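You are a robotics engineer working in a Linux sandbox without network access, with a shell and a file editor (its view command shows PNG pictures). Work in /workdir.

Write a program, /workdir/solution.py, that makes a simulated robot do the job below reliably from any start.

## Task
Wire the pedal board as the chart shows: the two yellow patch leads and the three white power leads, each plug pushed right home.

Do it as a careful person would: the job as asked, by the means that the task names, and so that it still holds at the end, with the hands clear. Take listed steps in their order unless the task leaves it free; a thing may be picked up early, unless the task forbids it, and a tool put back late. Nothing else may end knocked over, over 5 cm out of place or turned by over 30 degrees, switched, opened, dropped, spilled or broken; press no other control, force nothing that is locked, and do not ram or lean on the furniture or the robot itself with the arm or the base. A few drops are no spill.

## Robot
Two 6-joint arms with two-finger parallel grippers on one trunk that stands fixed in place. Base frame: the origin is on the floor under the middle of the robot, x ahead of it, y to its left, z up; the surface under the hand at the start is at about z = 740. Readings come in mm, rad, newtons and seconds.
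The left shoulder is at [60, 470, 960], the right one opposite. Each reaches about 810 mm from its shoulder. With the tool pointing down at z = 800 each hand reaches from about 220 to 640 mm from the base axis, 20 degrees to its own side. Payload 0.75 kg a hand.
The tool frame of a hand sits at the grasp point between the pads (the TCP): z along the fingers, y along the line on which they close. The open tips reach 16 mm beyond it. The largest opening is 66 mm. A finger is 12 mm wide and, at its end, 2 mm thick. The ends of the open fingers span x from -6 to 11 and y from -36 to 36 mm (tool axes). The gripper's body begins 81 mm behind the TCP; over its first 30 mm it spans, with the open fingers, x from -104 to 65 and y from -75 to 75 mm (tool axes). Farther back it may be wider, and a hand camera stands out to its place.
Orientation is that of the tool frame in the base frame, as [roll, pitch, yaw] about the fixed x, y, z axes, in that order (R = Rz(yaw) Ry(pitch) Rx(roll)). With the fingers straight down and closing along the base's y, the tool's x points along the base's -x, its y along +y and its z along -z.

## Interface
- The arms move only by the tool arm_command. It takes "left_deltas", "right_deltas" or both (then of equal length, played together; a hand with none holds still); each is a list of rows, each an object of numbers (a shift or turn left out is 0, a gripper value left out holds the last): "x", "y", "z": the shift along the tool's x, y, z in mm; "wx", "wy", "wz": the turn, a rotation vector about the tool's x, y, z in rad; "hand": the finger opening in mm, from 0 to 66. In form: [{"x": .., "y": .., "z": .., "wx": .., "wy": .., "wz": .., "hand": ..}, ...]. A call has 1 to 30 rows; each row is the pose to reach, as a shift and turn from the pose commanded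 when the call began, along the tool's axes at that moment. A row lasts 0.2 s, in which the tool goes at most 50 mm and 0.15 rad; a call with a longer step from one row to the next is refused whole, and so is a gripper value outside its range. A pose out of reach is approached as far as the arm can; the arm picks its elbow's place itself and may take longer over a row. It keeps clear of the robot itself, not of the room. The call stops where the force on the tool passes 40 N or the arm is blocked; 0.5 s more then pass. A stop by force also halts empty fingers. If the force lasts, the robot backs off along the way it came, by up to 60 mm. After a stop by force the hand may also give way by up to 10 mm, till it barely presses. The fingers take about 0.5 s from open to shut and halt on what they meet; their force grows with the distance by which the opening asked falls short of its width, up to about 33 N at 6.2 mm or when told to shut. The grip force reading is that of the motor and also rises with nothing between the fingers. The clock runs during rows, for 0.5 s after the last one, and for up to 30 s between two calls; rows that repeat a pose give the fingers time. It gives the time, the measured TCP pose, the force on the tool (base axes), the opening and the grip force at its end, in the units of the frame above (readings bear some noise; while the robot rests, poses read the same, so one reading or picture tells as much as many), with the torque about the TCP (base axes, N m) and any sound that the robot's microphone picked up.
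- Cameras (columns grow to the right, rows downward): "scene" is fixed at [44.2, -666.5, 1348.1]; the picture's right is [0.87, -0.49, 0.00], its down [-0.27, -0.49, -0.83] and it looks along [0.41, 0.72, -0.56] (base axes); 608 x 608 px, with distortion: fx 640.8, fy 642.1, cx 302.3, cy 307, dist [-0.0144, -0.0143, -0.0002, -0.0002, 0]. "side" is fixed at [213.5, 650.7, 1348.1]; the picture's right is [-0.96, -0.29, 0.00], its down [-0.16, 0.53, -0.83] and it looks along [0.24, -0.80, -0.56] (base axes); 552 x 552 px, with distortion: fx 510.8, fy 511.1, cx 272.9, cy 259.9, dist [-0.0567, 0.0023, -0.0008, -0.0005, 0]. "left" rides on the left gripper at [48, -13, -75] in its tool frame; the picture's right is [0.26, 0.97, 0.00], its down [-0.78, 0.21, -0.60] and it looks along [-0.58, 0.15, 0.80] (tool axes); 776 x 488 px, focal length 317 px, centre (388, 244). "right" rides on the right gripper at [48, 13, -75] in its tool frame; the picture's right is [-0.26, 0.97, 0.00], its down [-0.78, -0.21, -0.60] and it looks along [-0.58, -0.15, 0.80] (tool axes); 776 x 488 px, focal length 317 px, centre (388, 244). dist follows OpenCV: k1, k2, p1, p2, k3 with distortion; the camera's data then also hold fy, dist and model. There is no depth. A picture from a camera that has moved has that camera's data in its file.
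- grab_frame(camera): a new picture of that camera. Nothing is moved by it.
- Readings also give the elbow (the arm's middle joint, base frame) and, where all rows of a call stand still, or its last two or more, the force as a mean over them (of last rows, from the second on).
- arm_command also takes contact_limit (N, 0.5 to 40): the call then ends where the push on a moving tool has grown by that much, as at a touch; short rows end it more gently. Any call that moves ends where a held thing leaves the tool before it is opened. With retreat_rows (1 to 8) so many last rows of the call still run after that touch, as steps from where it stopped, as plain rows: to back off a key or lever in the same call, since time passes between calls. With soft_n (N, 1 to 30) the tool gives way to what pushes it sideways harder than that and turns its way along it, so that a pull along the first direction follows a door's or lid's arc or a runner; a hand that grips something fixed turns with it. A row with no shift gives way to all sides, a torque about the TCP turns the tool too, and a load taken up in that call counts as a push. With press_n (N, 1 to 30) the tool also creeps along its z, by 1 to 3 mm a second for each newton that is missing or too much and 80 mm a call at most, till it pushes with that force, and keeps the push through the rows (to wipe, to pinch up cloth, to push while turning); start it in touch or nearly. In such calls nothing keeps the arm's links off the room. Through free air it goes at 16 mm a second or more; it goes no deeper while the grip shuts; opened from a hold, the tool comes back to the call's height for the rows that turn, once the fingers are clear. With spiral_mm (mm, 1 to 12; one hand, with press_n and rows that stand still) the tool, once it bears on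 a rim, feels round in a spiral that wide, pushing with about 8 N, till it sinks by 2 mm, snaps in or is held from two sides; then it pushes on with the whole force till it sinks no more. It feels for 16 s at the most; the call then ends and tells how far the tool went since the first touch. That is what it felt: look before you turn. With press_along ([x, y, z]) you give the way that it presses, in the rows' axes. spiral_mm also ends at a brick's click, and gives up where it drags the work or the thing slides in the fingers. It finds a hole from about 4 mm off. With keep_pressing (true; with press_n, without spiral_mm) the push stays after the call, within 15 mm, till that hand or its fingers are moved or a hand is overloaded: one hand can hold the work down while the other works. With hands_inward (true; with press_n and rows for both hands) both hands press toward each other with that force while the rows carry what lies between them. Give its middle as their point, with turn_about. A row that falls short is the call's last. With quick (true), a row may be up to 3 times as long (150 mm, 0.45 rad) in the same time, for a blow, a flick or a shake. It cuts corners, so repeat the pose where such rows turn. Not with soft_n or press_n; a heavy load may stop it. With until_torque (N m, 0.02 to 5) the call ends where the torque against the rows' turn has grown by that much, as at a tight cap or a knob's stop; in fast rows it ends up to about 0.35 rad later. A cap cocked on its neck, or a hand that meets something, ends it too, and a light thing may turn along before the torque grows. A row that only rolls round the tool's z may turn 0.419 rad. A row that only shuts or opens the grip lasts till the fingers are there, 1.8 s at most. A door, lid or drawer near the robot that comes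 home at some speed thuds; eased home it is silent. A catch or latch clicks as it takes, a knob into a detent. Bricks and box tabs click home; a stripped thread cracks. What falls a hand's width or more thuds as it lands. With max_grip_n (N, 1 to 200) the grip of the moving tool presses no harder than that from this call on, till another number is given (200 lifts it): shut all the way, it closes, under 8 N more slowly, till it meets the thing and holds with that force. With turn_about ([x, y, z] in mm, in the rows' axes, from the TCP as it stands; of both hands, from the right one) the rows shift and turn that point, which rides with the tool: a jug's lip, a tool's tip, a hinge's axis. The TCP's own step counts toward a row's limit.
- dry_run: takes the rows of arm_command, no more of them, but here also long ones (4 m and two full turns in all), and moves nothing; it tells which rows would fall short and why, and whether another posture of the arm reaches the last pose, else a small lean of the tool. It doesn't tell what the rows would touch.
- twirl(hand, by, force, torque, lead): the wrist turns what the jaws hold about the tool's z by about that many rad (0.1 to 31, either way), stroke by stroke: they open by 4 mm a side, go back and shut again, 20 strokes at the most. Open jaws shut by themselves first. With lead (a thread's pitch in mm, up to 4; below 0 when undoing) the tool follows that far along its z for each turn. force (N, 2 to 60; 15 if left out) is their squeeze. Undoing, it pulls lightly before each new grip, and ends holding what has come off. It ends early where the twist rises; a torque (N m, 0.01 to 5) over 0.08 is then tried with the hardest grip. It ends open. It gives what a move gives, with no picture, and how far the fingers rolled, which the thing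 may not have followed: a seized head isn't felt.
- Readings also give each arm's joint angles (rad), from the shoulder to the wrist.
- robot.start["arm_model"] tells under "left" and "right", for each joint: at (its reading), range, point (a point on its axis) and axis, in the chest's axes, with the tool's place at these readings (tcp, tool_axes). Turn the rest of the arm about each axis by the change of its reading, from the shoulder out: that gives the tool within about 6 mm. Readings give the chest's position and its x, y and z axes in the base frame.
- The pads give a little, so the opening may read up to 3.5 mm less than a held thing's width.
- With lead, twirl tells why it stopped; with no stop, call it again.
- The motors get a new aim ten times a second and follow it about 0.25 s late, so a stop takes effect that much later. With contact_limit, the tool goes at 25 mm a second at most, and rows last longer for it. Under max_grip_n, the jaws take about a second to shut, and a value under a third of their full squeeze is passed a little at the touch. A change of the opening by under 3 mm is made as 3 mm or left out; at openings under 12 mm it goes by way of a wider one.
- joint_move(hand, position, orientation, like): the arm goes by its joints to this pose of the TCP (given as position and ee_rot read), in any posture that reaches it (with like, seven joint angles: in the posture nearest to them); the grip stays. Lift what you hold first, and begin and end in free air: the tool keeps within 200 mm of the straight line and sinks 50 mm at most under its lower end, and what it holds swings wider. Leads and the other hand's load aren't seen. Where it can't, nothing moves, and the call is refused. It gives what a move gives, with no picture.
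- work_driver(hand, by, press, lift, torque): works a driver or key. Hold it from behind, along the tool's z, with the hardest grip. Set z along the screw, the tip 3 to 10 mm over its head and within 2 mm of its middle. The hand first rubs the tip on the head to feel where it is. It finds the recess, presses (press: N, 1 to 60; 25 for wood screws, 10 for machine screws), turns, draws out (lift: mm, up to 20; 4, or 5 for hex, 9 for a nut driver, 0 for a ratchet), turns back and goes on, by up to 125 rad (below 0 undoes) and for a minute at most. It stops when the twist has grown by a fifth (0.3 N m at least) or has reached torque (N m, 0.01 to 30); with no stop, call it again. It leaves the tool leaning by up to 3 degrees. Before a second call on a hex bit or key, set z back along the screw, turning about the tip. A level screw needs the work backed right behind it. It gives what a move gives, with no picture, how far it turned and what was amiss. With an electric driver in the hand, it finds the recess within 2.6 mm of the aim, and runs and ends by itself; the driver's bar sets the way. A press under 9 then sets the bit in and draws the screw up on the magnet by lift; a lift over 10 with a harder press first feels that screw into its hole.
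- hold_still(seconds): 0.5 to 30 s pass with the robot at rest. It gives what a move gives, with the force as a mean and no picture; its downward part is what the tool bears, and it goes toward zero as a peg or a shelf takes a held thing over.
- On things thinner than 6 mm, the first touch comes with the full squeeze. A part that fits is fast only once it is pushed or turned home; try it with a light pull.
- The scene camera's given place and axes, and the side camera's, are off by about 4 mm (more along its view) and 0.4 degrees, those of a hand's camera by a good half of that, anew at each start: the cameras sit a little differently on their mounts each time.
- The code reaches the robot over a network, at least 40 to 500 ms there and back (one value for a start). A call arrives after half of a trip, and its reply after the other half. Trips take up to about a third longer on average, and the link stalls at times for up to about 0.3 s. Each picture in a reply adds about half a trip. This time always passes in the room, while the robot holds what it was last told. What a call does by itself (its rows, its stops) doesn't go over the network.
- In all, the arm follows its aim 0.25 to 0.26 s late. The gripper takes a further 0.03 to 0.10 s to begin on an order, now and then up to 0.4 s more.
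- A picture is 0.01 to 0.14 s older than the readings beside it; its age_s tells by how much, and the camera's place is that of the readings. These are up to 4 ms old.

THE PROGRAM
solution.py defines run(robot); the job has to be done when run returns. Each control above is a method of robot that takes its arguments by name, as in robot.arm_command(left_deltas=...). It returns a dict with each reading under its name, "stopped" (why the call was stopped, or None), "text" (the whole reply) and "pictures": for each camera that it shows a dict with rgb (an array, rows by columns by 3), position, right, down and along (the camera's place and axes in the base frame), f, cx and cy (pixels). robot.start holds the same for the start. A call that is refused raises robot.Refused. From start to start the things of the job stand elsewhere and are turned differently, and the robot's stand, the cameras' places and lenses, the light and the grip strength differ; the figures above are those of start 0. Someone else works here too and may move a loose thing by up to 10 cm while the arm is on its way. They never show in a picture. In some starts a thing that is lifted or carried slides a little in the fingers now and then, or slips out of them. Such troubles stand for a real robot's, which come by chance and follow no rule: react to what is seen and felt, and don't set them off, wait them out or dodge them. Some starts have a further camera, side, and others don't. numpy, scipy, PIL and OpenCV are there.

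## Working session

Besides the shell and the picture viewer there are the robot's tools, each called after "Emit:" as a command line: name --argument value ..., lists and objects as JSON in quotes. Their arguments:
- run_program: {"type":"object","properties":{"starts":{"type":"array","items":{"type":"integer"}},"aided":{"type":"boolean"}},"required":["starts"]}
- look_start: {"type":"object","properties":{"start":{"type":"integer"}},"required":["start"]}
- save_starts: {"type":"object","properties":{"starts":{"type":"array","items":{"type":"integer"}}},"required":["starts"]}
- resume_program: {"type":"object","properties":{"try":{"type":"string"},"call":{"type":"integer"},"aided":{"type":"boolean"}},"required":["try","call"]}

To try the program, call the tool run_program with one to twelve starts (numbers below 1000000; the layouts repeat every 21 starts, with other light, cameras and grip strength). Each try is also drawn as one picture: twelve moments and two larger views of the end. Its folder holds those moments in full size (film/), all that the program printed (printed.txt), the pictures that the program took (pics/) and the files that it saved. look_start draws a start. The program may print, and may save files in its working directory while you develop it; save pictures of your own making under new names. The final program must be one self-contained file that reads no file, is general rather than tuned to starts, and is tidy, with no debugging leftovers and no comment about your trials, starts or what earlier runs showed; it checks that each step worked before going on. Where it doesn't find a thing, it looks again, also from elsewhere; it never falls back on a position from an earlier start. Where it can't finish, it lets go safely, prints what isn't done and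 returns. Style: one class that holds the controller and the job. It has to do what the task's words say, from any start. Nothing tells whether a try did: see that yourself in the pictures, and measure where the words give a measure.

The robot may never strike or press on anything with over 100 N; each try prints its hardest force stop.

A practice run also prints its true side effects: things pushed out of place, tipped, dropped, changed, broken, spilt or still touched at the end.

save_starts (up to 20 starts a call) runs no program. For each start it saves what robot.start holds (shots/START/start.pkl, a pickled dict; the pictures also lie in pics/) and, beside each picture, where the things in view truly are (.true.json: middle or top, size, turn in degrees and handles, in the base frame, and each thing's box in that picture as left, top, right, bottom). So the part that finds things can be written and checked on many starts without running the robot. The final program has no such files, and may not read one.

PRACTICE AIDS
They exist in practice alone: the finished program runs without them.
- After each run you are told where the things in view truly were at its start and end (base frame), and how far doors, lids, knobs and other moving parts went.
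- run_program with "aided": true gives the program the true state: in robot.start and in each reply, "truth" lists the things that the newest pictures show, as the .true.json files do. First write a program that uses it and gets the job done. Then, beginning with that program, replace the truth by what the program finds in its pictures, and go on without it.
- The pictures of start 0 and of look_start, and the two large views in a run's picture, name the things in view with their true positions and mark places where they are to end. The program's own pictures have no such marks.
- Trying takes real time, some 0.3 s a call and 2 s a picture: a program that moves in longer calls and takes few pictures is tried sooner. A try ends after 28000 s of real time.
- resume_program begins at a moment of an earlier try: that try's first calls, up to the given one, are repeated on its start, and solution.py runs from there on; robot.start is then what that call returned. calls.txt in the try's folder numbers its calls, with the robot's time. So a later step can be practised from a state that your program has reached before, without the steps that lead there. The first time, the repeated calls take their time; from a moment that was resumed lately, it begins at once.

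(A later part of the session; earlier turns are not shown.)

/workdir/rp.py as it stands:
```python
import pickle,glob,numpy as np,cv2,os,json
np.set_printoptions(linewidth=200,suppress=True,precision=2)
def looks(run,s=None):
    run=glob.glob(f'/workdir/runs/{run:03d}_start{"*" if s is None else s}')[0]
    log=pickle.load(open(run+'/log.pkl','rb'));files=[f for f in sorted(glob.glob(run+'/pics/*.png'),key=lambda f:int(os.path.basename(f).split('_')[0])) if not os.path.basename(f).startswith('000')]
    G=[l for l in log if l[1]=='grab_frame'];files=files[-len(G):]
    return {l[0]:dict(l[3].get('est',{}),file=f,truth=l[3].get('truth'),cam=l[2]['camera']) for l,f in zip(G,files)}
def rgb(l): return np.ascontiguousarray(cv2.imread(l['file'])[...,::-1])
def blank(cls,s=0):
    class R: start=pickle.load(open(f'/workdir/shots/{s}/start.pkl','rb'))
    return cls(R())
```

Emit:
run_program --starts '[518,539,560,581,515,536,557,578,521,542,563,584]'

```text
start 518: the program ran to its end; ended at 824 s after 403 calls; force stops 0; side effects: none; picture: runs/037_start518/film.png
truly, at the start (base frame, mm): yellow patch lead middle [315.0, 273.0, 743.0]; yellow patch plug middle [421.0, 234.0, 747.0], turned 57.0 degrees; yellow patch plug middle [395.0, 193.0, 747.0], turned 57.0 degrees; yellow patch lead middle [332.0, 37.0, 743.0]; yellow patch plug middle [445.0, 34.0, 747.0], turned 76.0 degrees; yellow patch plug middle [434.0, -12.0, 747.0], turned 76.0 degrees; white power lead middle [304.0, 361.0, 742.0]; white power plug middle [417.0, 353.0, 745.0], turned 74.0 degrees; white power plug middle [404.0, 307.0, 745.0], turned 74.0 degrees; white power lead middle [368.0, 127.0, 742.0]; white power plug middle [480.0, 146.0, 745.0], turned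 87.0 degrees; white power plug middle [477.0, 98.0, 745.0], turned 87.0 degrees; white power lead middle [368.0, -173.0, 742.0]; white power plug middle [457.0, -102.0, 745.0], turned 116.0 degrees; white power plug middle [478.0, -146.0, 745.0], turned 116.0 degrees; pedal board middle [613.0, 143.0, 782.0], turned -91.0 degrees
truly, at the end (base frame, mm): yellow patch lead middle [456.0, 212.0, 768.0]; yellow patch plug middle [558.0, 300.0, 786.0], turned 89.0 degrees; yellow patch plug middle [554.0, 120.0, 786.0], turned 88.0 degrees; yellow patch lead middle [442.0, 17.0, 769.0]; yellow patch plug middle [552.0, 40.0, 786.0], turned 89.0 degrees; yellow patch plug middle [551.0, -10.0, 786.0], turned 89.0 degrees; white power lead middle [440.0, 298.0, 765.0]; white power plug middle [549.0, 340.0, 786.0], turned 89.0 degrees; white power plug middle [546.0, 250.0, 786.0], turned 88.0 degrees; white power lead middle [437.0, 124.0, 762.0]; white power plug middle [545.0, 170.0, 786.0], turned 89.0 degrees; white power plug middle [542.0, 80.0, 786.0], turned 89.0 degrees; white power lead middle [456.0, 82.0, 770.0]; white power plug middle [546.0, 210.0, 786.0], turned 89.0 degrees; white power plug middle [539.0, -50.0, 786.0], turned 88.0 degrees; brown flat box left front ear middle [410.0, -362.0, 741.0], turned to -0.0 degrees (shut 90.0, open 0.0)
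truly, parts that move: brown flat box inner wall turns from 90 (shut) to 0 (open) degrees: -0 at the start, -0 to -0 on the way, -0 at the end; brown flat box left front ear turns from 90 (shut) to 0 (open) degrees: -0 at the start, -0 to -0 on the way, -0 at the end

start 539: the program ran to its end; ended at 695 s after 408 calls; force stops 0; side effects: none; picture: runs/037_start539/film.png
truly, at the start (base frame, mm): yellow patch lead middle [315.0, 273.0, 743.0]; yellow patch plug middle [421.0, 234.0, 747.0], turned 57.0 degrees; yellow patch plug middle [395.0, 193.0, 747.0], turned 57.0 degrees; yellow patch lead middle [332.0, 37.0, 743.0]; yellow patch plug middle [445.0, 34.0, 747.0], turned 76.0 degrees; yellow patch plug middle [434.0, -13.0, 747.0], turned 76.0 degrees; white power lead middle [304.0, 360.0, 742.0]; white power plug middle [417.0, 353.0, 745.0], turned 74.0 degrees; white power plug middle [404.0, 307.0, 745.0], turned 74.0 degrees; white power lead middle [368.0, 127.0, 742.0]; white power plug middle [480.0, 146.0, 745.0], turned 87.0 degrees; white power plug middle [477.0, 98.0, 745.0], turned 87.0 degrees; white power lead middle [368.0, -173.0, 742.0]; white power plug middle [457.0, -103.0, 745.0], turned 116.0 degrees; white power plug middle [478.0, -146.0, 745.0], turned 116.0 degrees; red-tipped pole piece middle [380.0, 505.0, 754.0], turned -90.0 degrees
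truly, at the end (base frame, mm): yellow patch lead middle [456.0, 211.0, 768.0]; yellow patch plug middle [558.0, 299.0, 786.0], turned 89.0 degrees; yellow patch plug middle [554.0, 120.0, 786.0], turned 88.0 degrees; yellow patch lead middle [443.0, 16.0, 765.0]; yellow patch plug middle [551.0, 40.0, 786.0], turned 89.0 degrees; yellow patch plug middle [550.0, -10.0, 786.0], turned 89.0 degrees; white power lead middle [440.0, 295.0, 764.0]; white power plug middle [549.0, 340.0, 786.0], turned 89.0 degrees; white power plug middle [546.0, 250.0, 786.0], turned 89.0 degrees; white power lead middle [437.0, 124.0, 763.0]; white power plug middle [544.0, 170.0, 786.0], turned 89.0 degrees; white power plug middle [542.0, 80.0, 786.0], turned 89.0 degrees; white power lead middle [455.0, 81.0, 773.0]; white power plug middle [545.0, 210.0, 786.0], turned 89.0 degrees; white power plug middle [539.0, -50.0, 786.0], turned 88.0 degrees; brown flat box left front ear middle [410.0, -362.0, 741.0], turned to -0.0 degrees (shut 90.0, open 0.0)
truly, parts that move: brown flat box inner wall turns from 90 (shut) to 0 (open) degrees: -0 at the start, -0 to -0 on the way, -0 at the end; brown flat box left front ear turns from 90 (shut) to 0 (open) degrees: -0 at the start, -0 to -0 on the way, -0 at the end

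start 560: the program ran to its end; ended at 770 s after 420 calls; force stops 0; side effects: none; picture: runs/037_start560/film.png
truly, at the start (base frame, mm): yellow patch lead middle [315.0, 273.0, 743.0]; yellow patch plug middle [421.0, 234.0, 747.0], turned 57.0 degrees; yellow patch plug middle [395.0, 193.0, 747.0], turned 57.0 degrees; yellow patch lead middle [332.0, 37.0, 743.0]; yellow patch plug middle [445.0, 34.0, 747.0], turned 76.0 degrees; yellow patch plug middle [434.0, -13.0, 747.0], turned 76.0 degrees; white power lead middle [304.0, 360.0, 742.0]; white power plug middle [417.0, 353.0, 745.0], turned 74.0 degrees; white power plug middle [404.0, 307.0, 745.0], turned 74.0 degrees; white power lead middle [368.0, 127.0, 742.0]; white power plug middle [480.0, 146.0, 745.0], turned 87.0 degrees; white power plug middle [477.0, 98.0, 745.0], turned 87.0 degrees; white power lead middle [368.0, -173.0, 742.0]; white power plug middle [457.0, -103.0, 745.0], turned 116.0 degrees; white power plug middle [478.0, -146.0, 745.0], turned 116.0 degrees; red-tipped pole piece middle [380.0, 505.0, 754.0], turned -90.0 degrees
truly, at the end (base frame, mm): yellow patch lead middle [456.0, 212.0, 768.0]; yellow patch plug middle [558.0, 299.0, 786.0], turned 89.0 degrees; yellow patch plug middle [554.0, 120.0, 786.0], turned 88.0 degrees; yellow patch lead middle [443.0, 19.0, 765.0]; yellow patch plug middle [552.0, 40.0, 786.0], turned 89.0 degrees; yellow patch plug middle [550.0, -10.0, 786.0], turned 89.0 degrees; white power lead middle [440.0, 294.0, 765.0]; white power plug middle [549.0, 340.0, 786.0], turned 89.0 degrees; white power plug middle [546.0, 250.0, 786.0], turned 89.0 degrees; white power lead middle [437.0, 123.0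, 763.0]; white power plug middle [545.0, 170.0, 786.0], turned 89.0 degrees; white power plug middle [542.0, 80.0, 786.0], turned 89.0 degrees; white power lead middle [455.0, 82.0, 773.0]; white power plug middle [546.0, 210.0, 786.0], turned 89.0 degrees; white power plug middle [539.0, -50.0, 786.0], turned 88.0 degrees; brown flat box left front ear middle [410.0, -362.0, 741.0], turned to -0.0 degrees (shut 90.0, open 0.0)
truly, parts that move: brown flat box inner wall turns from 90 (shut) to 0 (open) degrees: -0 at the start, -0 to -0 on the way, -0 at the end; brown flat box left front ear turns from 90 (shut) to 0 (open) degrees: -0 at the start, -0 to -0 on the way, -0 at the end

start 581: the program ran to its end; ended at 844 s after 433 calls; force stops 0; side effects: none; picture: runs/037_start581/film.png
truly, at the start (base frame, mm): yellow patch lead middle [315.0, 273.0, 743.0]; yellow patch plug middle [421.0, 234.0, 747.0], turned 57.0 degrees; yellow patch plug middle [395.0, 193.0, 747.0], turned 57.0 degrees; yellow patch lead middle [332.0, 37.0, 743.0]; yellow patch plug middle [445.0, 34.0, 747.0], turned 76.0 degrees; yellow patch plug middle [434.0, -13.0, 747.0], turned 76.0 degrees; white power lead middle [304.0, 360.0, 742.0]; white power plug middle [417.0, 353.0, 745.0], turned 74.0 degrees; white power plug middle [404.0, 307.0, 745.0], turned 74.0 degrees; white power lead middle [368.0, 127.0, 742.0]; white power plug middle [480.0, 146.0, 745.0], turned 87.0 degrees; white power plug middle [477.0, 98.0, 745.0], turned 87.0 degrees; white power lead middle [368.0, -173.0, 742.0]; white power plug middle [457.0, -103.0, 745.0], turned 116.0 degrees; white power plug middle [478.0, -146.0, 745.0], turned 116.0 degrees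; blue-tipped pole piece middle [416.0, 505.0, 754.0], turned -90.0 degrees
truly, at the end (base frame, mm): yellow patch lead middle [458.0, 212.0, 768.0]; yellow patch plug middle [561.0, 300.0, 786.0], turned 89.0 degrees; yellow patch plug middle [555.0, 120.0, 786.0], turned 88.0 degrees; yellow patch lead middle [444.0, 18.0, 765.0]; yellow patch plug middle [553.0, 40.0, 786.0], turned 88.0 degrees; yellow patch plug middle [551.0, -10.0, 786.0], turned 88.0 degrees; white power lead middle [443.0, 296.0, 765.0]; white power plug middle [552.0, 340.0, 786.0], turned 89.0 degrees; white power plug middle [549.0, 250.0, 786.0], turned 88.0 degrees; white power lead middle [439.0, 134.0, 763.0]; white power plug middle [547.0, 170.0, 786.0], turned 88.0 degrees; white power plug middle [544.0, 80.0, 786.0], turned 88.0 degrees; white power lead middle [457.0, 82.0, 773.0]; white power plug middle [548.0, 210.0, 786.0], turned 88.0 degrees; white power plug middle [540.0, -49.0, 786.0], turned 88.0 degrees; brown flat box left front ear middle [410.0, -362.0, 741.0], turned to -0.0 degrees (shut 90.0, open 0.0)
truly, parts that move: brown flat box inner wall turns from 90 (shut) to 0 (open) degrees: -0 at the start, -0 to -0 on the way, -0 at the end; brown flat box left front ear turns from 90 (shut) to 0 (open) degrees: -0 at the start, -0 to -0 on the way, -0 at the end

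start 515: the program ran to its end; ended at 897 s after 476 calls; force stops 0; side effects: none; picture: runs/037_start515/film.png
truly, at the start (base frame, mm): yellow patch lead middle [322.0, 215.0, 745.0]; yellow patch plug middle [428.0, 247.0, 747.0], turned 97.0 degrees; yellow patch plug middle [435.0, 212.0, 747.0], turned 98.0 degrees; yellow patch lead middle [260.0, -16.0, 744.0]; yellow patch plug middle [351.0, 52.0, 747.0], turned 115.0 degrees; yellow patch plug middle [370.0, 7.0, 747.0], turned 111.0 degrees; white power lead middle [348.0, 317.0, 742.0]; white power plug middle [458.0, 346.0, 745.0], turned 93.0 degrees; white power plug middle [460.0, 298.0, 745.0], turned 92.0 degrees; white power lead middle [290.0, 208.0, 743.0]; white power plug middle [396.0, 170.0, 746.0], turned 59.0 degrees; white power plug middle [370.0, 126.0, 745.0], turned 59.0 degrees; white power lead middle [293.0, -56.0, 742.0]; white power plug middle [406.0, -46.0, 745.0], turned 84.0 degrees; white power plug middle [400.0, -94.0, 745.0], turned 82.0 degrees; blue-tipped pole piece middle [366.0, 505.0, 754.0], turned -90.0 degrees
truly, at the end (base frame, mm): yellow patch lead middle [427.0, 177.0, 763.0]; yellow patch plug middle [530.0, 261.0, 786.0], turned 87.0 degrees; yellow patch plug middle [520.0, 81.0, 786.0], turned 87.0 degrees; yellow patch lead middle [412.0, -13.0, 761.0]; yellow patch plug middle [516.0, 1.0, 786.0], turned 87.0 degrees; yellow patch plug middle [513.0, -49.0, 786.0], turned 87.0 degrees; white power lead middle [412.0, 260.0, 765.0]; white power plug middle [522.0, 301.0, 786.0], turned 87.0 degrees; white power plug middle [517.0, 212.0, 786.0], turned 87.0 degrees; white power lead middle [420.0, 111.0,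 760.0]; white power plug middle [513.0, 132.0, 786.0], turned -93.0 degrees; white power plug middle [508.0, 42.0, 785.0], turned -94.0 degrees; white power lead middle [422.0, 48.0, 769.0]; white power plug middle [515.0, 171.0, 786.0], turned 87.0 degrees; white power plug middle [500.0, -88.0, 787.0], turned 85.0 degrees; white rewound pickup middle [490.0, -263.0, 749.0], turned -6.0 degrees
truly, parts that move: brown flat box left front ear turns from 90 (shut) to 0 (open) degrees: -0 at the start, -0 to -0 on the way, -0 at the end; brown flat box inner wall turns from 90 (shut) to 0 (open) degrees: -0 at the start, -0 to -0 on the way, -0 at the end

start 536: the program ran to its end; ended at 855 s after 443 calls; force stops 0; side effects: none; picture: runs/037_start536/film.png
truly, at the start (base frame, mm): yellow patch lead middle [322.0, 215.0, 745.0]; yellow patch plug middle [429.0, 247.0, 747.0], turned 97.0 degrees; yellow patch plug middle [435.0, 212.0, 747.0], turned 98.0 degrees; yellow patch lead middle [259.0, -16.0, 744.0]; yellow patch plug middle [351.0, 52.0, 747.0], turned 115.0 degrees; yellow patch plug middle [370.0, 7.0, 747.0], turned 111.0 degrees; white power lead middle [349.0, 317.0, 742.0]; white power plug middle [458.0, 346.0, 745.0], turned 92.0 degrees; white power plug middle [460.0, 298.0, 745.0], turned 92.0 degrees; white power lead middle [291.0, 208.0, 743.0]; white power plug middle [396.0, 170.0, 746.0], turned 59.0 degrees; white power plug middle [370.0, 126.0, 745.0], turned 59.0 degrees; white power lead middle [293.0, -56.0, 742.0]; white power plug middle [406.0, -46.0, 745.0], turned 84.0 degrees; white power plug middle [400.0, -94.0, 745.0], turned 82.0 degrees; blue-tipped pole piece middle [366.0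, 505.0, 754.0], turned -90.0 degrees
truly, at the end (base frame, mm): yellow patch lead middle [427.0, 174.0, 766.0]; yellow patch plug middle [532.0, 261.0, 786.0], turned 87.0 degrees; yellow patch plug middle [521.0, 81.0, 786.0], turned 86.0 degrees; yellow patch lead middle [410.0, -7.0, 762.0]; yellow patch plug middle [516.0, 1.0, 786.0], turned 87.0 degrees; yellow patch plug middle [513.0, -48.0, 786.0], turned 87.0 degrees; white power lead middle [414.0, 262.0, 764.0]; white power plug middle [524.0, 301.0, 786.0], turned 87.0 degrees; white power plug middle [518.0, 212.0, 786.0], turned 87.0 degrees; white power lead middle [418.0, 109.0, 765.0]; white power plug middle [514.0, 132.0, 786.0], turned -93.0 degrees; white power plug middle [508.0, 42.0, 786.0], turned -94.0 degrees; white power lead middle [422.0, 49.0, 771.0]; white power plug middle [516.0, 172.0, 786.0], turned 87.0 degrees; white power plug middle [501.0, -88.0, 786.0], turned 86.0 degrees; white rewound pickup middle [490.0, -263.0, 749.0], turned -6.0 degrees
truly, parts that move: brown flat box left front ear turns from 90 (shut) to 0 (open) degrees: -0 at the start, -0 to -0 on the way, -0 at the end; brown flat box inner wall turns from 90 (shut) to 0 (open) degrees: -0 at the start, -0 to -0 on the way, -0 at the end

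start 557: the program ran to its end; ended at 1117 s after 597 calls; force stops 1, the hardest at 45 N; side effects: none; picture: runs/037_start557/film.png
truly, at the start (base frame, mm): yellow patch lead middle [322.0, 215.0, 745.0]; yellow patch plug middle [429.0, 247.0, 747.0], turned 97.0 degrees; yellow patch plug middle [435.0, 212.0, 747.0], turned 98.0 degrees; yellow patch lead middle [259.0, -16.0, 744.0]; yellow patch plug middle [351.0, 52.0, 747.0], turned 115.0 degrees; yellow patch plug middle [370.0, 7.0, 747.0], turned 111.0 degrees; white power lead middle [349.0, 317.0, 742.0]; white power plug middle [458.0, 346.0, 745.0], turned 92.0 degrees; white power plug middle [460.0, 298.0, 745.0], turned 92.0 degrees; white power lead middle [291.0, 208.0, 743.0]; white power plug middle [396.0, 170.0, 746.0], turned 59.0 degrees; white power plug middle [370.0, 126.0, 745.0], turned 59.0 degrees; white power lead middle [293.0, -56.0, 742.0]; white power plug middle [406.0, -46.0, 745.0], turned 84.0 degrees; white power plug middle [400.0, -94.0, 745.0], turned 82.0 degrees; pedal board middle [580.0, 103.0, 782.0], turned -93.0 degrees
truly, at the end (base frame, mm): yellow patch lead middle [439.0, 178.0, 761.0]; yellow patch plug middle [531.0, 261.0, 786.0], turned 87.0 degrees; yellow patch plug middle [521.0, 81.0, 786.0], turned 87.0 degrees; yellow patch lead middle [411.0, -11.0, 761.0]; yellow patch plug middle [516.0, 1.0, 786.0], turned 87.0 degrees; yellow patch plug middle [514.0, -49.0, 786.0], turned 87.0 degrees; white power lead middle [413.0, 260.0, 764.0]; white power plug middle [523.0, 301.0, 786.0], turned 87.0 degrees; white power plug middle [518.0, 211.0, 786.0], turned 87.0 degrees; white power lead middle [430.0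, 107.0, 762.0]; white power plug middle [513.0, 131.0, 785.0], turned -93.0 degrees; white power plug middle [508.0, 42.0, 785.0], turned -94.0 degrees; white power lead middle [422.0, 48.0, 769.0]; white power plug middle [516.0, 171.0, 786.0], turned 87.0 degrees; white power plug middle [501.0, -88.0, 786.0], turned 86.0 degrees; white rewound pickup middle [490.0, -263.0, 749.0], turned -6.0 degrees
truly, parts that move: brown flat box left front ear turns from 90 (shut) to 0 (open) degrees: -0 at the start, -0 to -0 on the way, -0 at the end

start 578: the program ran to its end; ended at 874 s after 464 calls; force stops 0; side effects: none; picture: runs/037_start578/film.png
truly, at the start (base frame, mm): yellow patch lead middle [322.0, 215.0, 745.0]; yellow patch plug middle [429.0, 247.0, 747.0], turned 97.0 degrees; yellow patch plug middle [435.0, 212.0, 747.0], turned 98.0 degrees; yellow patch lead middle [259.0, -16.0, 744.0]; yellow patch plug middle [351.0, 52.0, 747.0], turned 115.0 degrees; yellow patch plug middle [370.0, 7.0, 747.0], turned 111.0 degrees; white power lead middle [349.0, 317.0, 742.0]; white power plug middle [458.0, 346.0, 745.0], turned 92.0 degrees; white power plug middle [460.0, 298.0, 745.0], turned 92.0 degrees; white power lead middle [291.0, 208.0, 743.0]; white power plug middle [396.0, 170.0, 746.0], turned 59.0 degrees; white power plug middle [370.0, 126.0, 745.0], turned 59.0 degrees; white power lead middle [293.0, -56.0, 742.0]; white power plug middle [406.0, -46.0, 745.0], turned 84.0 degrees; white power plug middle [400.0, -94.0, 745.0], turned 82.0 degrees; blue-tipped pole piece middle [366.0, 505.0, 754.0], turned -90.0 degrees
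truly, at the end (base frame, mm): yellow patch lead middle [428.0, 176.0, 763.0]; yellow patch plug middle [530.0, 261.0, 786.0], turned 87.0 degrees; yellow patch plug middle [520.0, 81.0, 786.0], turned 87.0 degrees; yellow patch lead middle [410.0, -10.0, 761.0]; yellow patch plug middle [516.0, 1.0, 786.0], turned 87.0 degrees; yellow patch plug middle [513.0, -49.0, 786.0], turned 87.0 degrees; white power lead middle [413.0, 260.0, 764.0]; white power plug middle [522.0, 301.0, 786.0], turned 87.0 degrees; white power plug middle [517.0, 211.0, 786.0], turned 87.0 degrees; white power lead middle [421.0, 115.0, 761.0]; white power plug middle [513.0, 131.0, 786.0], turned -93.0 degrees; white power plug middle [508.0, 42.0, 786.0], turned -94.0 degrees; white power lead middle [423.0, 47.0, 764.0]; white power plug middle [515.0, 171.0, 786.0], turned 87.0 degrees; white power plug middle [501.0, -88.0, 786.0], turned 86.0 degrees; white rewound pickup middle [490.0, -263.0, 749.0], turned -6.0 degrees
truly, parts that move: brown flat box left front ear turns from 90 (shut) to 0 (open) degrees: -0 at the start, -0 to -0 on the way, -0 at the end

start 521: the program ran to its end; ended at 963 s after 522 calls; force stops 0; side effects: none; picture: runs/037_start521/film.png
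truly, at the start (base frame, mm): yellow patch lead middle [286.0, 134.0, 743.0]; yellow patch plug middle [398.0, 121.0, 747.0], turned 71.0 degrees; yellow patch plug middle [383.0, 76.0, 747.0], turned 71.0 degrees; yellow patch lead middle [283.0, -79.0, 746.0]; yellow patch plug middle [392.0, -124.0, 747.0], turned 57.0 degrees; yellow patch plug middle [354.0, -162.0, 747.0], turned 57.0 degrees; white power lead middle [338.0, 262.0, 742.0]; white power plug middle [451.0, 266.0, 745.0], turned 80.0 degrees; white power plug middle [442.0, 219.0, 745.0], turned 80.0 degrees; white power lead middle [352.0, -83.0, 743.0]; white power plug middle [454.0, -46.0, 745.0], turned 92.0 degrees; white power plug middle [469.0, -94.0, 745.0], turned 96.0 degrees; white power lead middle [365.0, -150.0, 743.0]; white power plug middle [476.0, -171.0, 745.0], turned 67.0 degrees; white power plug middle [457.0, -215.0, 745.0], turned 67.0 degrees; pedal board middle [582.0, -14.0, 782.0], turned -93.0 degrees
truly, at the end (base frame, mm): yellow patch lead middle [427.0, 58.0, 767.0]; yellow patch plug middle [530.0, 144.0, 786.0], turned 88.0 degrees; yellow patch plug middle [522.0, -36.0, 786.0], turned 87.0 degrees; yellow patch lead middle [408.0, -134.0, 771.0]; yellow patch plug middle [518.0, -116.0, 786.0], turned 87.0 degrees; yellow patch plug middle [516.0, -166.0, 786.0], turned 87.0 degrees; white power lead middle [413.0, 142.0, 764.0]; white power plug middle [522.0, 184.0, 786.0], turned 87.0 degrees; white power plug middle [518.0, 94.0, 786.0], turned 87.0 degrees; white power lead middle [417.0, -18.0, 764.0]; white power plug middle [514.0, 15.0, 786.0], turned 87.0 degrees; white power plug middle [510.0, -75.0, 786.0], turned 87.0 degrees; white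 power lead middle [425.0, -70.0, 771.0]; white power plug middle [516.0, 54.0, 786.0], turned 89.0 degrees; white power plug middle [504.0, -205.0, 786.0], turned 87.0 degrees; red-tipped pole piece middle [330.0, 355.0, 754.0], turned -90.0 degrees
truly, parts that move: brown flat box left front ear turns from 90 (shut) to 0 (open) degrees: -0 at the start, -0 to -0 on the way, -0 at the end

start 542: the program ran to its end; ended at 992 s after 481 calls; force stops 0; side effects: none; picture: runs/037_start542/film.png
truly, at the start (base frame, mm): yellow patch lead middle [286.0, 134.0, 743.0]; yellow patch plug middle [398.0, 121.0, 747.0], turned 71.0 degrees; yellow patch plug middle [383.0, 76.0, 747.0], turned 71.0 degrees; yellow patch lead middle [283.0, -79.0, 746.0]; yellow patch plug middle [392.0, -124.0, 747.0], turned 57.0 degrees; yellow patch plug middle [354.0, -162.0, 747.0], turned 57.0 degrees; white power lead middle [338.0, 262.0, 742.0]; white power plug middle [451.0, 266.0, 745.0], turned 80.0 degrees; white power plug middle [442.0, 219.0, 745.0], turned 80.0 degrees; white power lead middle [352.0, -83.0, 743.0]; white power plug middle [454.0, -46.0, 745.0], turned 92.0 degrees; white power plug middle [469.0, -94.0, 745.0], turned 96.0 degrees; white power lead middle [365.0, -150.0, 743.0]; white power plug middle [476.0, -171.0, 745.0], turned 67.0 degrees; white power plug middle [457.0, -215.0, 745.0], turned 67.0 degrees; pedal board middle [582.0, -14.0, 782.0], turned -93.0 degrees
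truly, at the end (base frame, mm): yellow patch lead middle [428.0, 55.0, 765.0]; yellow patch plug middle [530.0, 143.0, 786.0], turned 88.0 degrees; yellow patch plug middle [523.0, -36.0, 786.0], turned 87.0 degrees; yellow patch lead middle [409.0, -134.0, 771.0]; yellow patch plug middle [519.0, -116.0, 786.0], turned 88.0 degrees; yellow patch plug middle [517.0, -166.0, 786.0], turned 87.0 degrees; white power lead middle [413.0, 141.0, 764.0]; white power plug middle [522.0, 184.0, 786.0], turned 88.0 degrees; white power plug middle [518.0, 94.0, 786.0], turned 87.0 degrees; white power lead middle [418.0, -19.0, 762.0]; white power plug middle [515.0, 14.0, 786.0], turned 88.0 degrees; white power plug middle [511.0, -76.0, 786.0], turned 87.0 degrees; white power lead middle [426.0, -70.0, 770.0]; white power plug middle [516.0, 54.0, 786.0], turned 88.0 degrees; white power plug middle [505.0, -206.0, 786.0], turned 87.0 degrees; red-tipped pole piece middle [330.0, 355.0, 754.0], turned -90.0 degrees
truly, parts that move: brown flat box left front ear turns from 90 (shut) to 0 (open) degrees: -0 at the start, -0 to -0 on the way, -0 at the end

start 563: the program ran to its end; ended at 1134 s after 504 calls; force stops 0; side effects: none; picture: runs/037_start563/film.png
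truly, at the start (base frame, mm): yellow patch lead middle [286.0, 134.0, 743.0]; yellow patch plug middle [398.0, 121.0, 747.0], turned 71.0 degrees; yellow patch plug middle [383.0, 76.0, 747.0], turned 71.0 degrees; yellow patch lead middle [283.0, -79.0, 746.0]; yellow patch plug middle [392.0, -124.0, 747.0], turned 57.0 degrees; yellow patch plug middle [354.0, -162.0, 747.0], turned 57.0 degrees; white power lead middle [338.0, 262.0, 742.0]; white power plug middle [451.0, 266.0, 745.0], turned 80.0 degrees; white power plug middle [442.0, 219.0, 745.0], turned 80.0 degrees; white power lead middle [352.0, -83.0, 743.0]; white power plug middle [454.0, -46.0, 745.0], turned 92.0 degrees; white power plug middle [469.0, -94.0, 745.0], turned 96.0 degrees; white power lead middle [365.0, -150.0, 743.0]; white power plug middle [476.0, -171.0, 745.0], turned 67.0 degrees; white power plug middle [457.0, -215.0, 745.0], turned 67.0 degrees; red-tipped pole piece middle [330.0, 355.0, 754.0], turned -90.0 degrees
truly, at the end (base frame, mm): yellow patch lead middle [428.0, 57.0, 765.0]; yellow patch plug middle [530.0, 143.0, 786.0], turned 88.0 degrees; yellow patch plug middle [523.0, -36.0, 786.0], turned 87.0 degrees; yellow patch lead middle [410.0, -133.0, 769.0]; yellow patch plug middle [519.0, -116.0, 786.0], turned 88.0 degrees; yellow patch plug middle [517.0, -166.0, 786.0], turned 88.0 degrees; white power lead middle [413.0, 142.0, 764.0]; white power plug middle [522.0, 184.0, 786.0], turned 88.0 degrees; white power plug middle [518.0, 94.0, 786.0], turned 88.0 degrees; white power lead middle [417.0, -23.0, 761.0]; white power plug middle [515.0, 14.0, 786.0], turned 88.0 degrees; white power plug middle [511.0, -76.0, 786.0], turned 87.0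 degrees; white power lead middle [427.0, -72.0, 769.0]; white power plug middle [516.0, 54.0, 786.0], turned 89.0 degrees; white power plug middle [506.0, -206.0, 786.0], turned 87.0 degrees; red-tipped pole piece middle [330.0, 355.0, 754.0], turned -90.0 degrees
truly, parts that move: brown flat box left front ear turns from 90 (shut) to 0 (open) degrees: -0 at the start, -0 to -0 on the way, -0 at the end

start 584: the program ran to its end; ended at 914 s after 497 calls; force stops 0; side effects: none; picture: runs/037_start584/film.png
truly, at the start (base frame, mm): yellow patch lead middle [286.0, 134.0, 743.0]; yellow patch plug middle [398.0, 121.0, 747.0], turned 71.0 degrees; yellow patch plug middle [383.0, 76.0, 747.0], turned 71.0 degrees; yellow patch lead middle [283.0, -79.0, 746.0]; yellow patch plug middle [392.0, -124.0, 747.0], turned 57.0 degrees; yellow patch plug middle [354.0, -162.0, 747.0], turned 57.0 degrees; white power lead middle [338.0, 262.0, 742.0]; white power plug middle [451.0, 266.0, 745.0], turned 80.0 degrees; white power plug middle [442.0, 219.0, 745.0], turned 80.0 degrees; white power lead middle [352.0, -83.0, 743.0]; white power plug middle [454.0, -46.0, 745.0], turned 92.0 degrees; white power plug middle [469.0, -94.0, 745.0], turned 96.0 degrees; white power lead middle [365.0, -150.0, 743.0]; white power plug middle [476.0, -171.0, 745.0], turned 67.0 degrees; white power plug middle [457.0, -215.0, 745.0], turned 67.0 degrees; blue-tipped pole piece middle [366.0, 355.0, 754.0], turned -90.0 degrees
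truly, at the end (base frame, mm): yellow patch lead middle [428.0, 57.0, 765.0]; yellow patch plug middle [530.0, 143.0, 786.0], turned 88.0 degrees; yellow patch plug middle [523.0, -36.0, 786.0], turned 87.0 degrees; yellow patch lead middle [410.0, -133.0, 770.0]; yellow patch plug middle [519.0, -116.0, 786.0], turned 87.0 degrees; yellow patch plug middle [517.0, -166.0, 786.0], turned 88.0 degrees; white power lead middle [413.0, 140.0, 764.0]; white power plug middle [522.0, 184.0, 786.0], turned 88.0 degrees; white power plug middle [518.0, 94.0, 786.0], turned 88.0 degrees; white power lead middle [417.0, -26.0, 762.0]; white power plug middle [515.0, 14.0, 786.0], turned 88.0 degrees; white power plug middle [511.0, -76.0, 786.0], turned 87.0 degrees; white power lead middle [427.0, -73.0, 769.0]; white power plug middle [516.0, 54.0, 786.0], turned 88.0 degrees; white power plug middle [505.0, -206.0, 786.0], turned 87.0 degrees; red-tipped pole piece middle [330.0, 355.0, 754.0], turned -90.0 degrees
truly, parts that move: brown flat box left front ear turns from 90 (shut) to 0 (open) degrees: -0 at the start, -0 to -0 on the way, -0 at the end
```

```bash
cd /workdir; for d in runs/037_*; do echo "== $d"; grep "^RESEAT\|^! \|^Setback\|^INSPECT\|^Not done" $d/log.txt | cut -c1-170; done
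```

```text
== runs/037_start515
! SLIDE 346 CHORUS 18 V site 10 by [-12 -33]
! SETBACK 354 ['wire', 'wire', 'slide_out', 'slide_out', 'pinch']
Setback: something is in the way of the fingers
! SLIDE 364 CHORUS 18 V site -19 by [12 33]
INSPECT 474 y155:0.2 y-25:0.2 y-105:0.3 y-155:0.2 w65:-0.0 w-195:-0.4 w195:-0.1 w105:-0.1 w25:-0.2 w-65:0.3
== runs/037_start518
! SLIDE 124 CHORUS IN site -10 by [-8 34]
INSPECT 401 y-105:-0.0 y-155:0.2 y155:-0.0 y-25:-0.2 w25:-0.0 w-65:0.1 w65:-0.1 w-195:-0.1 w195:-0.1 w105:-0.0
== runs/037_start521
! SLIDE 123 DELAY IN site -19 by [12 -33]
! SLIDE 304 POWER 18 V site 10 by [19 16]
INSPECT 520 y155:0.3 y-25:-0.1 y-105:-0.2 y-155:0.0 w65:-0.1 w-195:-0.0 w195:0.1 w105:-0.1 w25:0.2 w-65:0.1
== runs/037_start536
! SLIDE 308 CHORUS 18 V site 0 by [-8 24]
INSPECT 441 y155:0.1 y-25:-0.1 y-105:-0.1 y-155:0.2 w195:-0.1 w105:-0.2 w25:-0.1 w-65:-0.1 w65:-0.2 w-195:-0.2
== runs/037_start539
! SLIDE 130 CHORUS IN site -10 by [-8 34]
INSPECT 406 y155:0.2 y-25:-0.1 y-105:0.3 y-155:0.0 w25:-0.1 w-65:-0.0 w195:-0.1 w105:-0.0 w65:-0.1 w-195:-0.2
== runs/037_start542
! SLIDE 120 DELAY IN site -19 by [11 -34]
! SLIDE 286 POWER 18 V site 10 by [20 15]
INSPECT 479 y155:0.1 y-25:-0.0 y-105:-0.2 y-155:0.1 w25:0.1 w-65:0.0 w65:-0.1 w-195:-0.1 w195:-0.1 w105:-0.1
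== runs/037_start557
! SLIDE 141 DELAY IN site -10 by [-24 -7]
! SLIDE 326 CHORUS 18 V site -19 by [12 33]
! SLIDE 368 POWER 18 V site -19 by [-23 -11]
! SETBACK 376 ['wire', 'wire', 'slide_out', 'slide_out', 'pinch']
Setback: something is in the way of the fingers
! SETBACK 378 ['advance', 'recover', 'release', 'go', 'go']
Setback: the arm did not get there
! SLIDE 382 POWER 18 V site -38 by [-35 3]
! SETBACK 390 ['wire', 'wire', 'slide_out', 'slide_out', 'pinch']
Setback: something is in the way of the fingers
! SLIDE 396 POWER 18 V site -38 by [-35 4]
! STOP 421 stopped in row 3 (left hand): the force on the tool passed its limit at 45 N (the readings are from after the stop); the commanded pose is now the measured one
! TEXT 421 stopped in row 3 (left hand): the force on the tool passed its limit at 45 N (the readings are from after the stop); the commanded pose is now the measured one
! SETBACK 421 ['pick', 'pick', 'pinch', 'go', 'go']
Setback: stopped in row 3 (left hand): the force on the tool passed its limit at 45 N (the readings are from after the stop); the commanded pose is now the measured one
! SLIDE 494 POWER 18 V site -19 by [-31 -41]
! SLIDE 510 POWER 18 V site -19 by [-45 -2]
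! SLIDE 526 POWER 18 V site -10 by [-25 -1]
! SETBACK 554 ['advance', 'wire', 'wire', 'approach', 'see_hold']
Setback: the plug sits badly in the fingers
INSPECT 595 y155:0.1 y-25:0.1 y-105:-0.1 y-155:0.3 w25:0.3 w-65:0.6 w195:0.1 w105:-0.0 w65:-0.1 w-195:0.1
== runs/037_start560
! SLIDE 119 CHORUS IN site -10 by [-8 34]
INSPECT 418 y-105:-0.0 y-155:0.2 y155:0.0 y-25:-0.0 w25:0.1 w-65:0.1 w65:-0.0 w-195:-0.2 w195:0.1 w105:-0.0
== runs/037_start563
! SLIDE 118 DELAY IN site -19 by [27 -44]
! SLIDE 289 POWER 18 V site 10 by [18 17]
! SLIDE 395 CHORUS 18 V site -19 by [-26 -36]
INSPECT 502 y155:0.2 y-25:0.5 y-105:-0.2 y-155:0.1 w195:0.1 w105:-0.0 w25:0.0 w-65:0.1 w65:-0.1 w-195:-0.2
== runs/037_start578
! SLIDE 123 DELAY IN site -10 by [-24 -7]
! SLIDE 253 POWER 18 V site -10 by [-22 -13]
! SLIDE 302 CHORUS 18 V site -19 by [-20 40]
INSPECT 462 y155:0.4 y-25:-0.1 y-105:0.1 y-155:0.1 w195:-0.0 w105:-0.0 w25:0.0 w-65:0.1 w65:0.1 w-195:-0.3
== runs/037_start581
! SLIDE 123 CHORUS IN site 0 by [-8 34]
! SETBACK 339 ['advance', 'wire', 'wire', 'clutter', 'clutter']
Setback: the plug is not where it was
! SLIDE 383 POWER 12 V site 10 by [34 11]
INSPECT 431 y-105:0.2 y-155:0.2 y155:0.1 y-25:-0.3 w25:-0.0 w-65:-0.0 w65:-0.1 w-195:-0.1 w195:-0.1 w105:-0.1
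== runs/037_start584
! SLIDE 144 DELAY IN site -19 by [-1 -35]
INSPECT 495 y-105:-0.3 y-155:0.2 y155:0.2 y-25:0.3 w65:-0.1 w-195:0.0 w25:-0.1 w-65:0.0 w195:-0.1 w105:-0.2
```

```bash
cd /workdir && sed -n '/^WIRE 36/,/^WIRE 43/p' runs/037_start557/log.txt | cut -c1-190 | head -90; cat lm.py | head -30
```

```text
WIRE 366 POWER 18 V 25.0 real 1186
    look 368 left m=10 tcp [-99.5 23.7 140.0] corr [-0.1 -0.1 0.0] [-0 -0 -0] board [3.0 65.7 3.3] -60.4
     fit white [-7.6 26.2 -40.5] [25.7 -0.2] 1.0
  clutter 368 0 pin 0
! SLIDE 368 POWER 18 V site -19 by [-23 -11]
    look 370 left m=5 tcp [-101.1 -19.3 25.7] corr [0.3 0.4 0.1] [-3 0 3] board [2.9 65.7 3.3] -60.0
     fit white [-6.8 26.4 -40.7] [24.4 -6.3] 0.61
    look 372 left m=3 tcp [-66.5 -5.2 -6.4] corr [0.1 0.3 0.2] [0 0 1] board [2.9 65.7 3.3] -60.0
     fit white [-6.3 27.0 -40.9] [30.9 -4.2] 0.91
! SETBACK 376 ['wire', 'wire', 'slide_out', 'slide_out', 'pinch']
Setback: something is in the way of the fingers
! SETBACK 378 ['advance', 'recover', 'release', 'go', 'go']
Setback: the arm did not get there
    look 380 left m=11 tcp [-97.2 29.0 142.8] corr [-0.4 -0.5 -0.1] [0 0 -4] board [2.9 65.7 3.3] -59.8
     seen w[-7 33 41]1.00/196 | gaps y155:-0.3 y-25:-0.4 y-105:-0.1 y-155:0.1 w-65:0.0 w195:0.0 w105:-0.2
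  loose w[-7 33 41]>25 w[-138 -233 332]>65 w[-148 -280 330]>-195
  forecast 0.40 now 0.10
WIRE 380 POWER 18 V 25.0 real 1247
    look 382 left m=12 tcp [-101.1 24.8 136.6] corr [0.1 0.2 0.0] [1 -1 -0] board [2.9 65.7 3.3] -59.8
     fit white [-7.2 33.3 -40.5] [40.8 -0.0] 1.0
  clutter 382 0 pin 0
! SLIDE 382 POWER 18 V site -38 by [-35 3]
    look 384 left m=5 tcp [-49.1 -6.6 27.0] corr [0.8 0.6 0.0] [-1 -0 1] board [2.8 65.8 3.3] -59.4
     fit white [-6.7 33.8 -40.5] [40.7 -1.8] 0.82
    look 386 left m=3 tcp [-52.2 -2.8 -9.7] corr [-0.1 0.1 0.2] [-0 -1 1] board [2.9 65.7 3.1] -59.4
     fit white [-7.0 33.1 -40.5] [41.0 -0.6] 0.84
! SETBACK 390 ['wire', 'wire', 'slide_out', 'slide_out', 'pinch']
Setback: something is in the way of the fingers
    look 394 left m=10 tcp [-98.1 32.5 143.2] corr [-0.5 -0.6 0.1] [-1 0 -4] board [2.9 65.7 3.1] -59.4
     seen w[-7 31 38]1.00/202 | gaps y155:-0.3 y-25:-0.3 y-105:-0.1 y-155:0.1 w-65:0.0 w195:0.0 w105:-0.1
  loose w[-7 31 38]>25 w[-138 -233 332]>65 w[-148 -280 330]>-195
  forecast 0.40 now 0.10
WIRE 394 POWER 18 V 25.0 real 1297
    look 396 left m=10 tcp [-102.6 25.1 135.7] corr [-0.2 -0.0 -0.2] [1 0 0] board [2.9 65.7 3.1] -59.4
     fit white [-7.5 30.6 -40.5] [38.6 0.0] 1.0
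  clutter 396 0 pin 0
! SLIDE 396 POWER 18 V site -38 by [-35 4]
    look 398 left m=3 tcp [-54.8 -6.1 26.3] corr [0.4 0.7 -0.0] [0 1 1] board [2.9 65.7 3.1] -59.3
     fit white [-7.3 30.5 -40.4] [38.5 -1.3] 0.77
    look 400 left m=2 tcp [-56.1 -4.3 -12.3] corr [-0.1 0.1 -0.2] [-0 -0 1] board [2.9 65.6 3.0] -59.3
     fit white [-5.3 32.4 -41.0] [38.8 -1.9] 0.61
    look 410 left m=11 tcp [-98.9 21.4 139.7] corr [-0.2 -0.2 0.0] [0 -0 -2] board [3.0 65.6 3.1] -59.3
     seen | gaps y155:-0.3 y-25:0.4 y-105:-0.1 y-155:0.1 w-65:0.0 w195:0.0 w105:-0.2
    look 412 left m=14 tcp [-144.1 70.2 145.8] corr [-0.0 -0.2 0.3] [-1 -1 1] board [3.0 65.6 3.1] -59.5
     seen w[-9 220 182]0.61/154 w[-90 474 96]0.61/106 w[-88 455 97]0.61/103 | gaps y155:0.1 y-25:0.4 y-105:-0.1 y-155:0.1 w-65:0.0 w195:0.0 w105:-0.3
    look 414 left m=24 tcp [-213.8 0.1 134.7] corr [-0.3 -0.1 -0.4] [1 1 2] board [3.0 65.6 3.0] -59.3
     seen w[-8 14 22]0.91/176 w[-139 -234 332]0.98/143 w[-98 136 36]0.61/69 | gaps y155:0.1 y-25:0.4 y-105:-0.1 y-155:0.1 w-65:-0.3 w195:0.0 w105:-0.4
  loose w[-8 14 22]>25 w[-139 -234 332]>65 w[-148 -280 330]>-195
  forecast 0.91 now 0.61
WIRE 414 POWER 18 V 25.0 real 1367
    look 416 left m=11 tcp [-96.0 12.3 136.8] corr [-0.1 -0.1 -0.2] [0 -0 -1] board [3.0 65.6 3.0] -59.3
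     fit white [-8.4 13.4 -40.5] [22.2 0.1] 1.0
  clutter 416 0 pin 0
 PICK 416 left tilt 30 at [-8 13 22]
    look 418 left m=3 tcp [-52.7 -4.9 24.3] corr [0.2 0.3 0.3] [0 -0 1] board [3.0 65.6 3.0] -59.3
     fit white [-8.4 13.1 -40.1] [22.5 1.5] 0.82
    look 420 left m=4 tcp [-36.6 -2.0 -3.2] corr [0.4 0.5 -0.0] [0 0 -1] board [3.0 65.6 2.9] -59.3
     fit white [-8.1 13.1 -40.1] [25.8 0.3] 0.91
! STOP 421 stopped in row 3 (left hand): the force on the tool passed its limit at 45 N (the readings are from after the stop); the commanded pose is now the measured one
! TEXT 421 stopped in row 3 (left hand): the force on the tool passed its limit at 45 N (the readings are from after the stop); the commanded pose is now the measured one
   picked 24.1 pitch 0 tilt 30 421 [-37.2 -3.8 -3.9]  F [-7.1 5.7 8.8] w 16.3 0.0
! SETBACK 421 ['pick', 'pick', 'pinch', 'go', 'go']
Setback: stopped in row 3 (left hand): the force on the tool passed its limit at 45 N (the readings are from after the stop); the commanded pose is now the measured one
    look 426 left m=13 tcp [-101.0 4.5 137.9] corr [-0.4 -0.2 0.3] [0 0 -1] board [3.0 65.5 2.9] -59.2
     seen | gaps y155:0.1 y-25:0.0 y-105:-0.1 y-155:0.1 w-65:-0.3 w195:0.0 w105:-0.2
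    look 428 left m=21 tcp [-210.9 -3.1 138.6] corr [-0.2 -0.3 -0.2] [0 0 -0] board [3.0 65.5 2.9] -59.5
     seen w[-8 13 24]0.86/170 w[-139 -234 332]0.98/130 w[-9 128 4]0.93/102 | gaps y155:0.1 y-25:-0.3 y-105:-0.1 y-155:0.1 w-65:-0.1 w195:0.0 w105:-0.3
  loose w[-8 13 24]>25 w[-139 -234 332]>65 w[-148 -280 330]>-195
  forecast 0.93 now 0.07
WIRE 428 POWER 12 V 65.0 real 1411
    look 431 right m=9 tcp [-192.2 -231.6 142.7] corr [0.2 0.8 -0.3] [-0 1 3] board [2.6 64.9 2.9] -60.8
     fit white [-138.7 -234.5 -40.5] [332.5 0.0] 0.95
  clutter 431 0 pin 0
 PICK 431 left tilt 40 at [-139 -235 332]
    look 434 left m=0 tcp [-152.9 -223.6 23.3] corr [0.0 0.0 0.0] [0 0 0] board [2.6 64.9 2.9] -60.8
     fit white [-138.3 -234.8 -40.0] [332.6 0.6] 0.89
    look 436 left m=2 tcp [-153.0 -222.7 -12.3] corr [0.0 0.6 -1.0] [2 1 1] board [2.6 64.9 2.9] -60.8
     fit white [-139.3 -233.9 -40.7] [332.7 -0.0] 1.0
   picked -0.2 pitch 0 tilt 40 439 [-153.8 -225.0 -28.6]  F [-2.5 4.8 2.6] w 9.9 25.0
    look 442 left m=8 tcp [-41.6 64.4 43.5] corr [0.4 -0.2 0.9] [-3 -1 1] board [2.6 64.9 2.8] -60.6
     fit white [17.3 -0.2 -11.3] [-0.2 1.2] 0.86
    look 444 left m=0 tcp [-37.3 64.4 10.0] corr [0.0 0.0 0.0] [0 0 0] board [2.6 64.9 2.8] -60.6
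     fit white [17.4 -0.1 -11.4] [-0.1 1.2] 0.95
      at   447 [-0.2 -1.0 -0.5] [0.1 -0.0] F [-8.9 4.6 5.3] w 9.9 25.1
      F  4 448 [0.4 -0.9 -0.6] [0.2 -0.0] F [-7.8 1.6 4.8] w 9.9 25.4
      F  7 449 [1.2 -0.5 -0.1] [-0.1 0.0] F [-6.3 -0.4 -1.1] w 9.9 24.7
      F 10 450 [2.8 -0.6 -0.3] [-0.3 0.0] F [-7.9 -0.7 -0.6] w 9.9 24.8
      F 13 451 [3.9 -0.9 -0.1] [-0.4 0.0] F [-10.7 -0.3 -0.3] w 9.9 25.0
      F 16 SNAP 452 [8.4 -0.9 0.0] [-0.3 0.3] F [-9.7 -1.5 -4.2] w 9.9 25.0
      F 16 SNAP 453 [9.6 -1.0 -0.6] [-0.2 0.2] F [-16.1 0.0 -0.6] w 9.9 25.2
from rp import *
import sys
run,s=int(sys.argv[1]),int(sys.argv[2]); L=looks(run,s); ns=[n for n in L if any(a<=n<=b for a,b in eval(sys.argv[3]))][:12]
ims=[]
for n in ns:
    I=np.ascontiguousarray(cv2.resize(rgb(L[n])[::-1,::-1,::-1],None,fx=.72,fy=.72,interpolation=cv2.INTER_AREA)); cv2.putText(I,f"{n} {L[n]['cam']}",(5,20),0,.7,(0,255,0),2); ims.append(I)
while len(ims)%3: ims.append(0*ims[0])
cv2.imwrite(sys.argv[4] if len(sys.argv)>4 else 'tmp/m.png',np.vstack([np.hstack(ims[i:i+3]) for i in range(0,len(ims),3)]))
```

```bash
cd /workdir && python3 lm.py 37 557 "[(326,326),(346,350),(364,372),(382,386),(416,420)]"; sed -n '/^WIRE 32/,/^WIRE 366/p' runs/037_start557/log.txt | grep -v "^      F\|^     fit" | cut -c1-190 | head -40
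```

```text
WIRE 324 CHORUS 18 V -65.0 real 1040
    look 326 left m=15 tcp [-118.9 -93.1 135.6] corr [0.3 0.4 -1.4] [3 1 -3] board [3.5 65.1 3.9] -59.8
  clutter 326 109 pin 0
! SLIDE 326 CHORUS 18 V site -19 by [12 33]
    look 328 left m=6 tcp [-89.4 -75.2 23.9] corr [0.7 -0.3 -0.1] [3 -1 0] board [2.9 65.7 3.6] -59.9
    look 330 left m=0 tcp [-89.9 -74.9 -10.1] corr [0.0 0.0 0.0] [0 0 0] board [2.9 65.7 3.6] -59.9
    look 338 left m=12 tcp [-99.3 32.2 137.3] corr [0.1 -0.3 0.4] [-1 -1 2] board [2.9 65.8 3.6] -60.0
     seen w[-21 30 15]1.00/192 w[-70 -78 297]0.98/160 | gaps y155:-0.3 y-25:0.0 y-105:-0.3 y-155:0.1 w195:0.0 w105:-0.3
  loose w[-21 30 15]>25 w[-70 -78 297]>-65 w[-138 -233 332]>65 w[-148 -280 330]>-195
  forecast 1.07 now 0.67
WIRE 338 CHORUS 18 V -65.0 real 1093
    look 340 left m=16 tcp [-120.5 -69.8 141.5] corr [-0.4 -0.1 -0.5] [1 1 0] board [3.0 65.7 3.6] -59.9
  clutter 340 0 pin 0
 PICK 340 left tilt 30 at [-70 -79 297]
    look 342 left m=3 tcp [-74.3 -61.7 27.1] corr [0.7 0.1 0.7] [0 -3 -2] board [3.1 65.7 3.5] -60.3
    look 344 left m=4 tcp [-77.9 -61.4 -9.8] corr [0.3 0.2 -0.2] [-0 1 2] board [3.0 65.7 3.3] -60.2
   picked 0.4 pitch 0 tilt 30 347 [-74.4 -66.1 -27.6]  F [-3.6 1.0 0.9] w 9.9 25.5
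    look 350 left m=5 tcp [-38.9 -61.5 37.2] corr [0.2 0.3 0.1] [0 0 1] board [3.0 65.7 3.3] -60.2
    look 352 left m=2 tcp [-34.0 -64.0 9.5] corr [0.1 0.3 -0.0] [0 0 0] board [3.0 65.7 3.3] -60.2
      at   355 [-0.1 -0.6 -0.9] [0.0 -0.2] F [-6.0 5.9 1.1] w 9.9 24.5
 PUSH True snap True n 7 max 13 roll 0 q [0.86 0.96 0.98 -0.43 0.96 1.09] 362 [10.1 -0.4 -0.5] [0.4 -0.6] F [-13.6 10.8 4.9] w 9.9 25.2
    look 366 left m=11 tcp [-97.5 35.5 140.9] corr [-0.5 -0.3 0.0] [-1 2 -0] board [3.0 65.7 3.3] -60.4
     seen w[-8 26 26]1.00/215 | gaps y155:-0.3 y-25:0.0 y-105:-0.1 y-155:0.1 w-65:0.0 w195:0.0 w105:-0.2
  loose w[-8 26 26]>25 w[-138 -233 332]>65 w[-148 -280 330]>-195
  forecast 0.40 now 0.10
WIRE 366 POWER 18 V 25.0 real 1186
```

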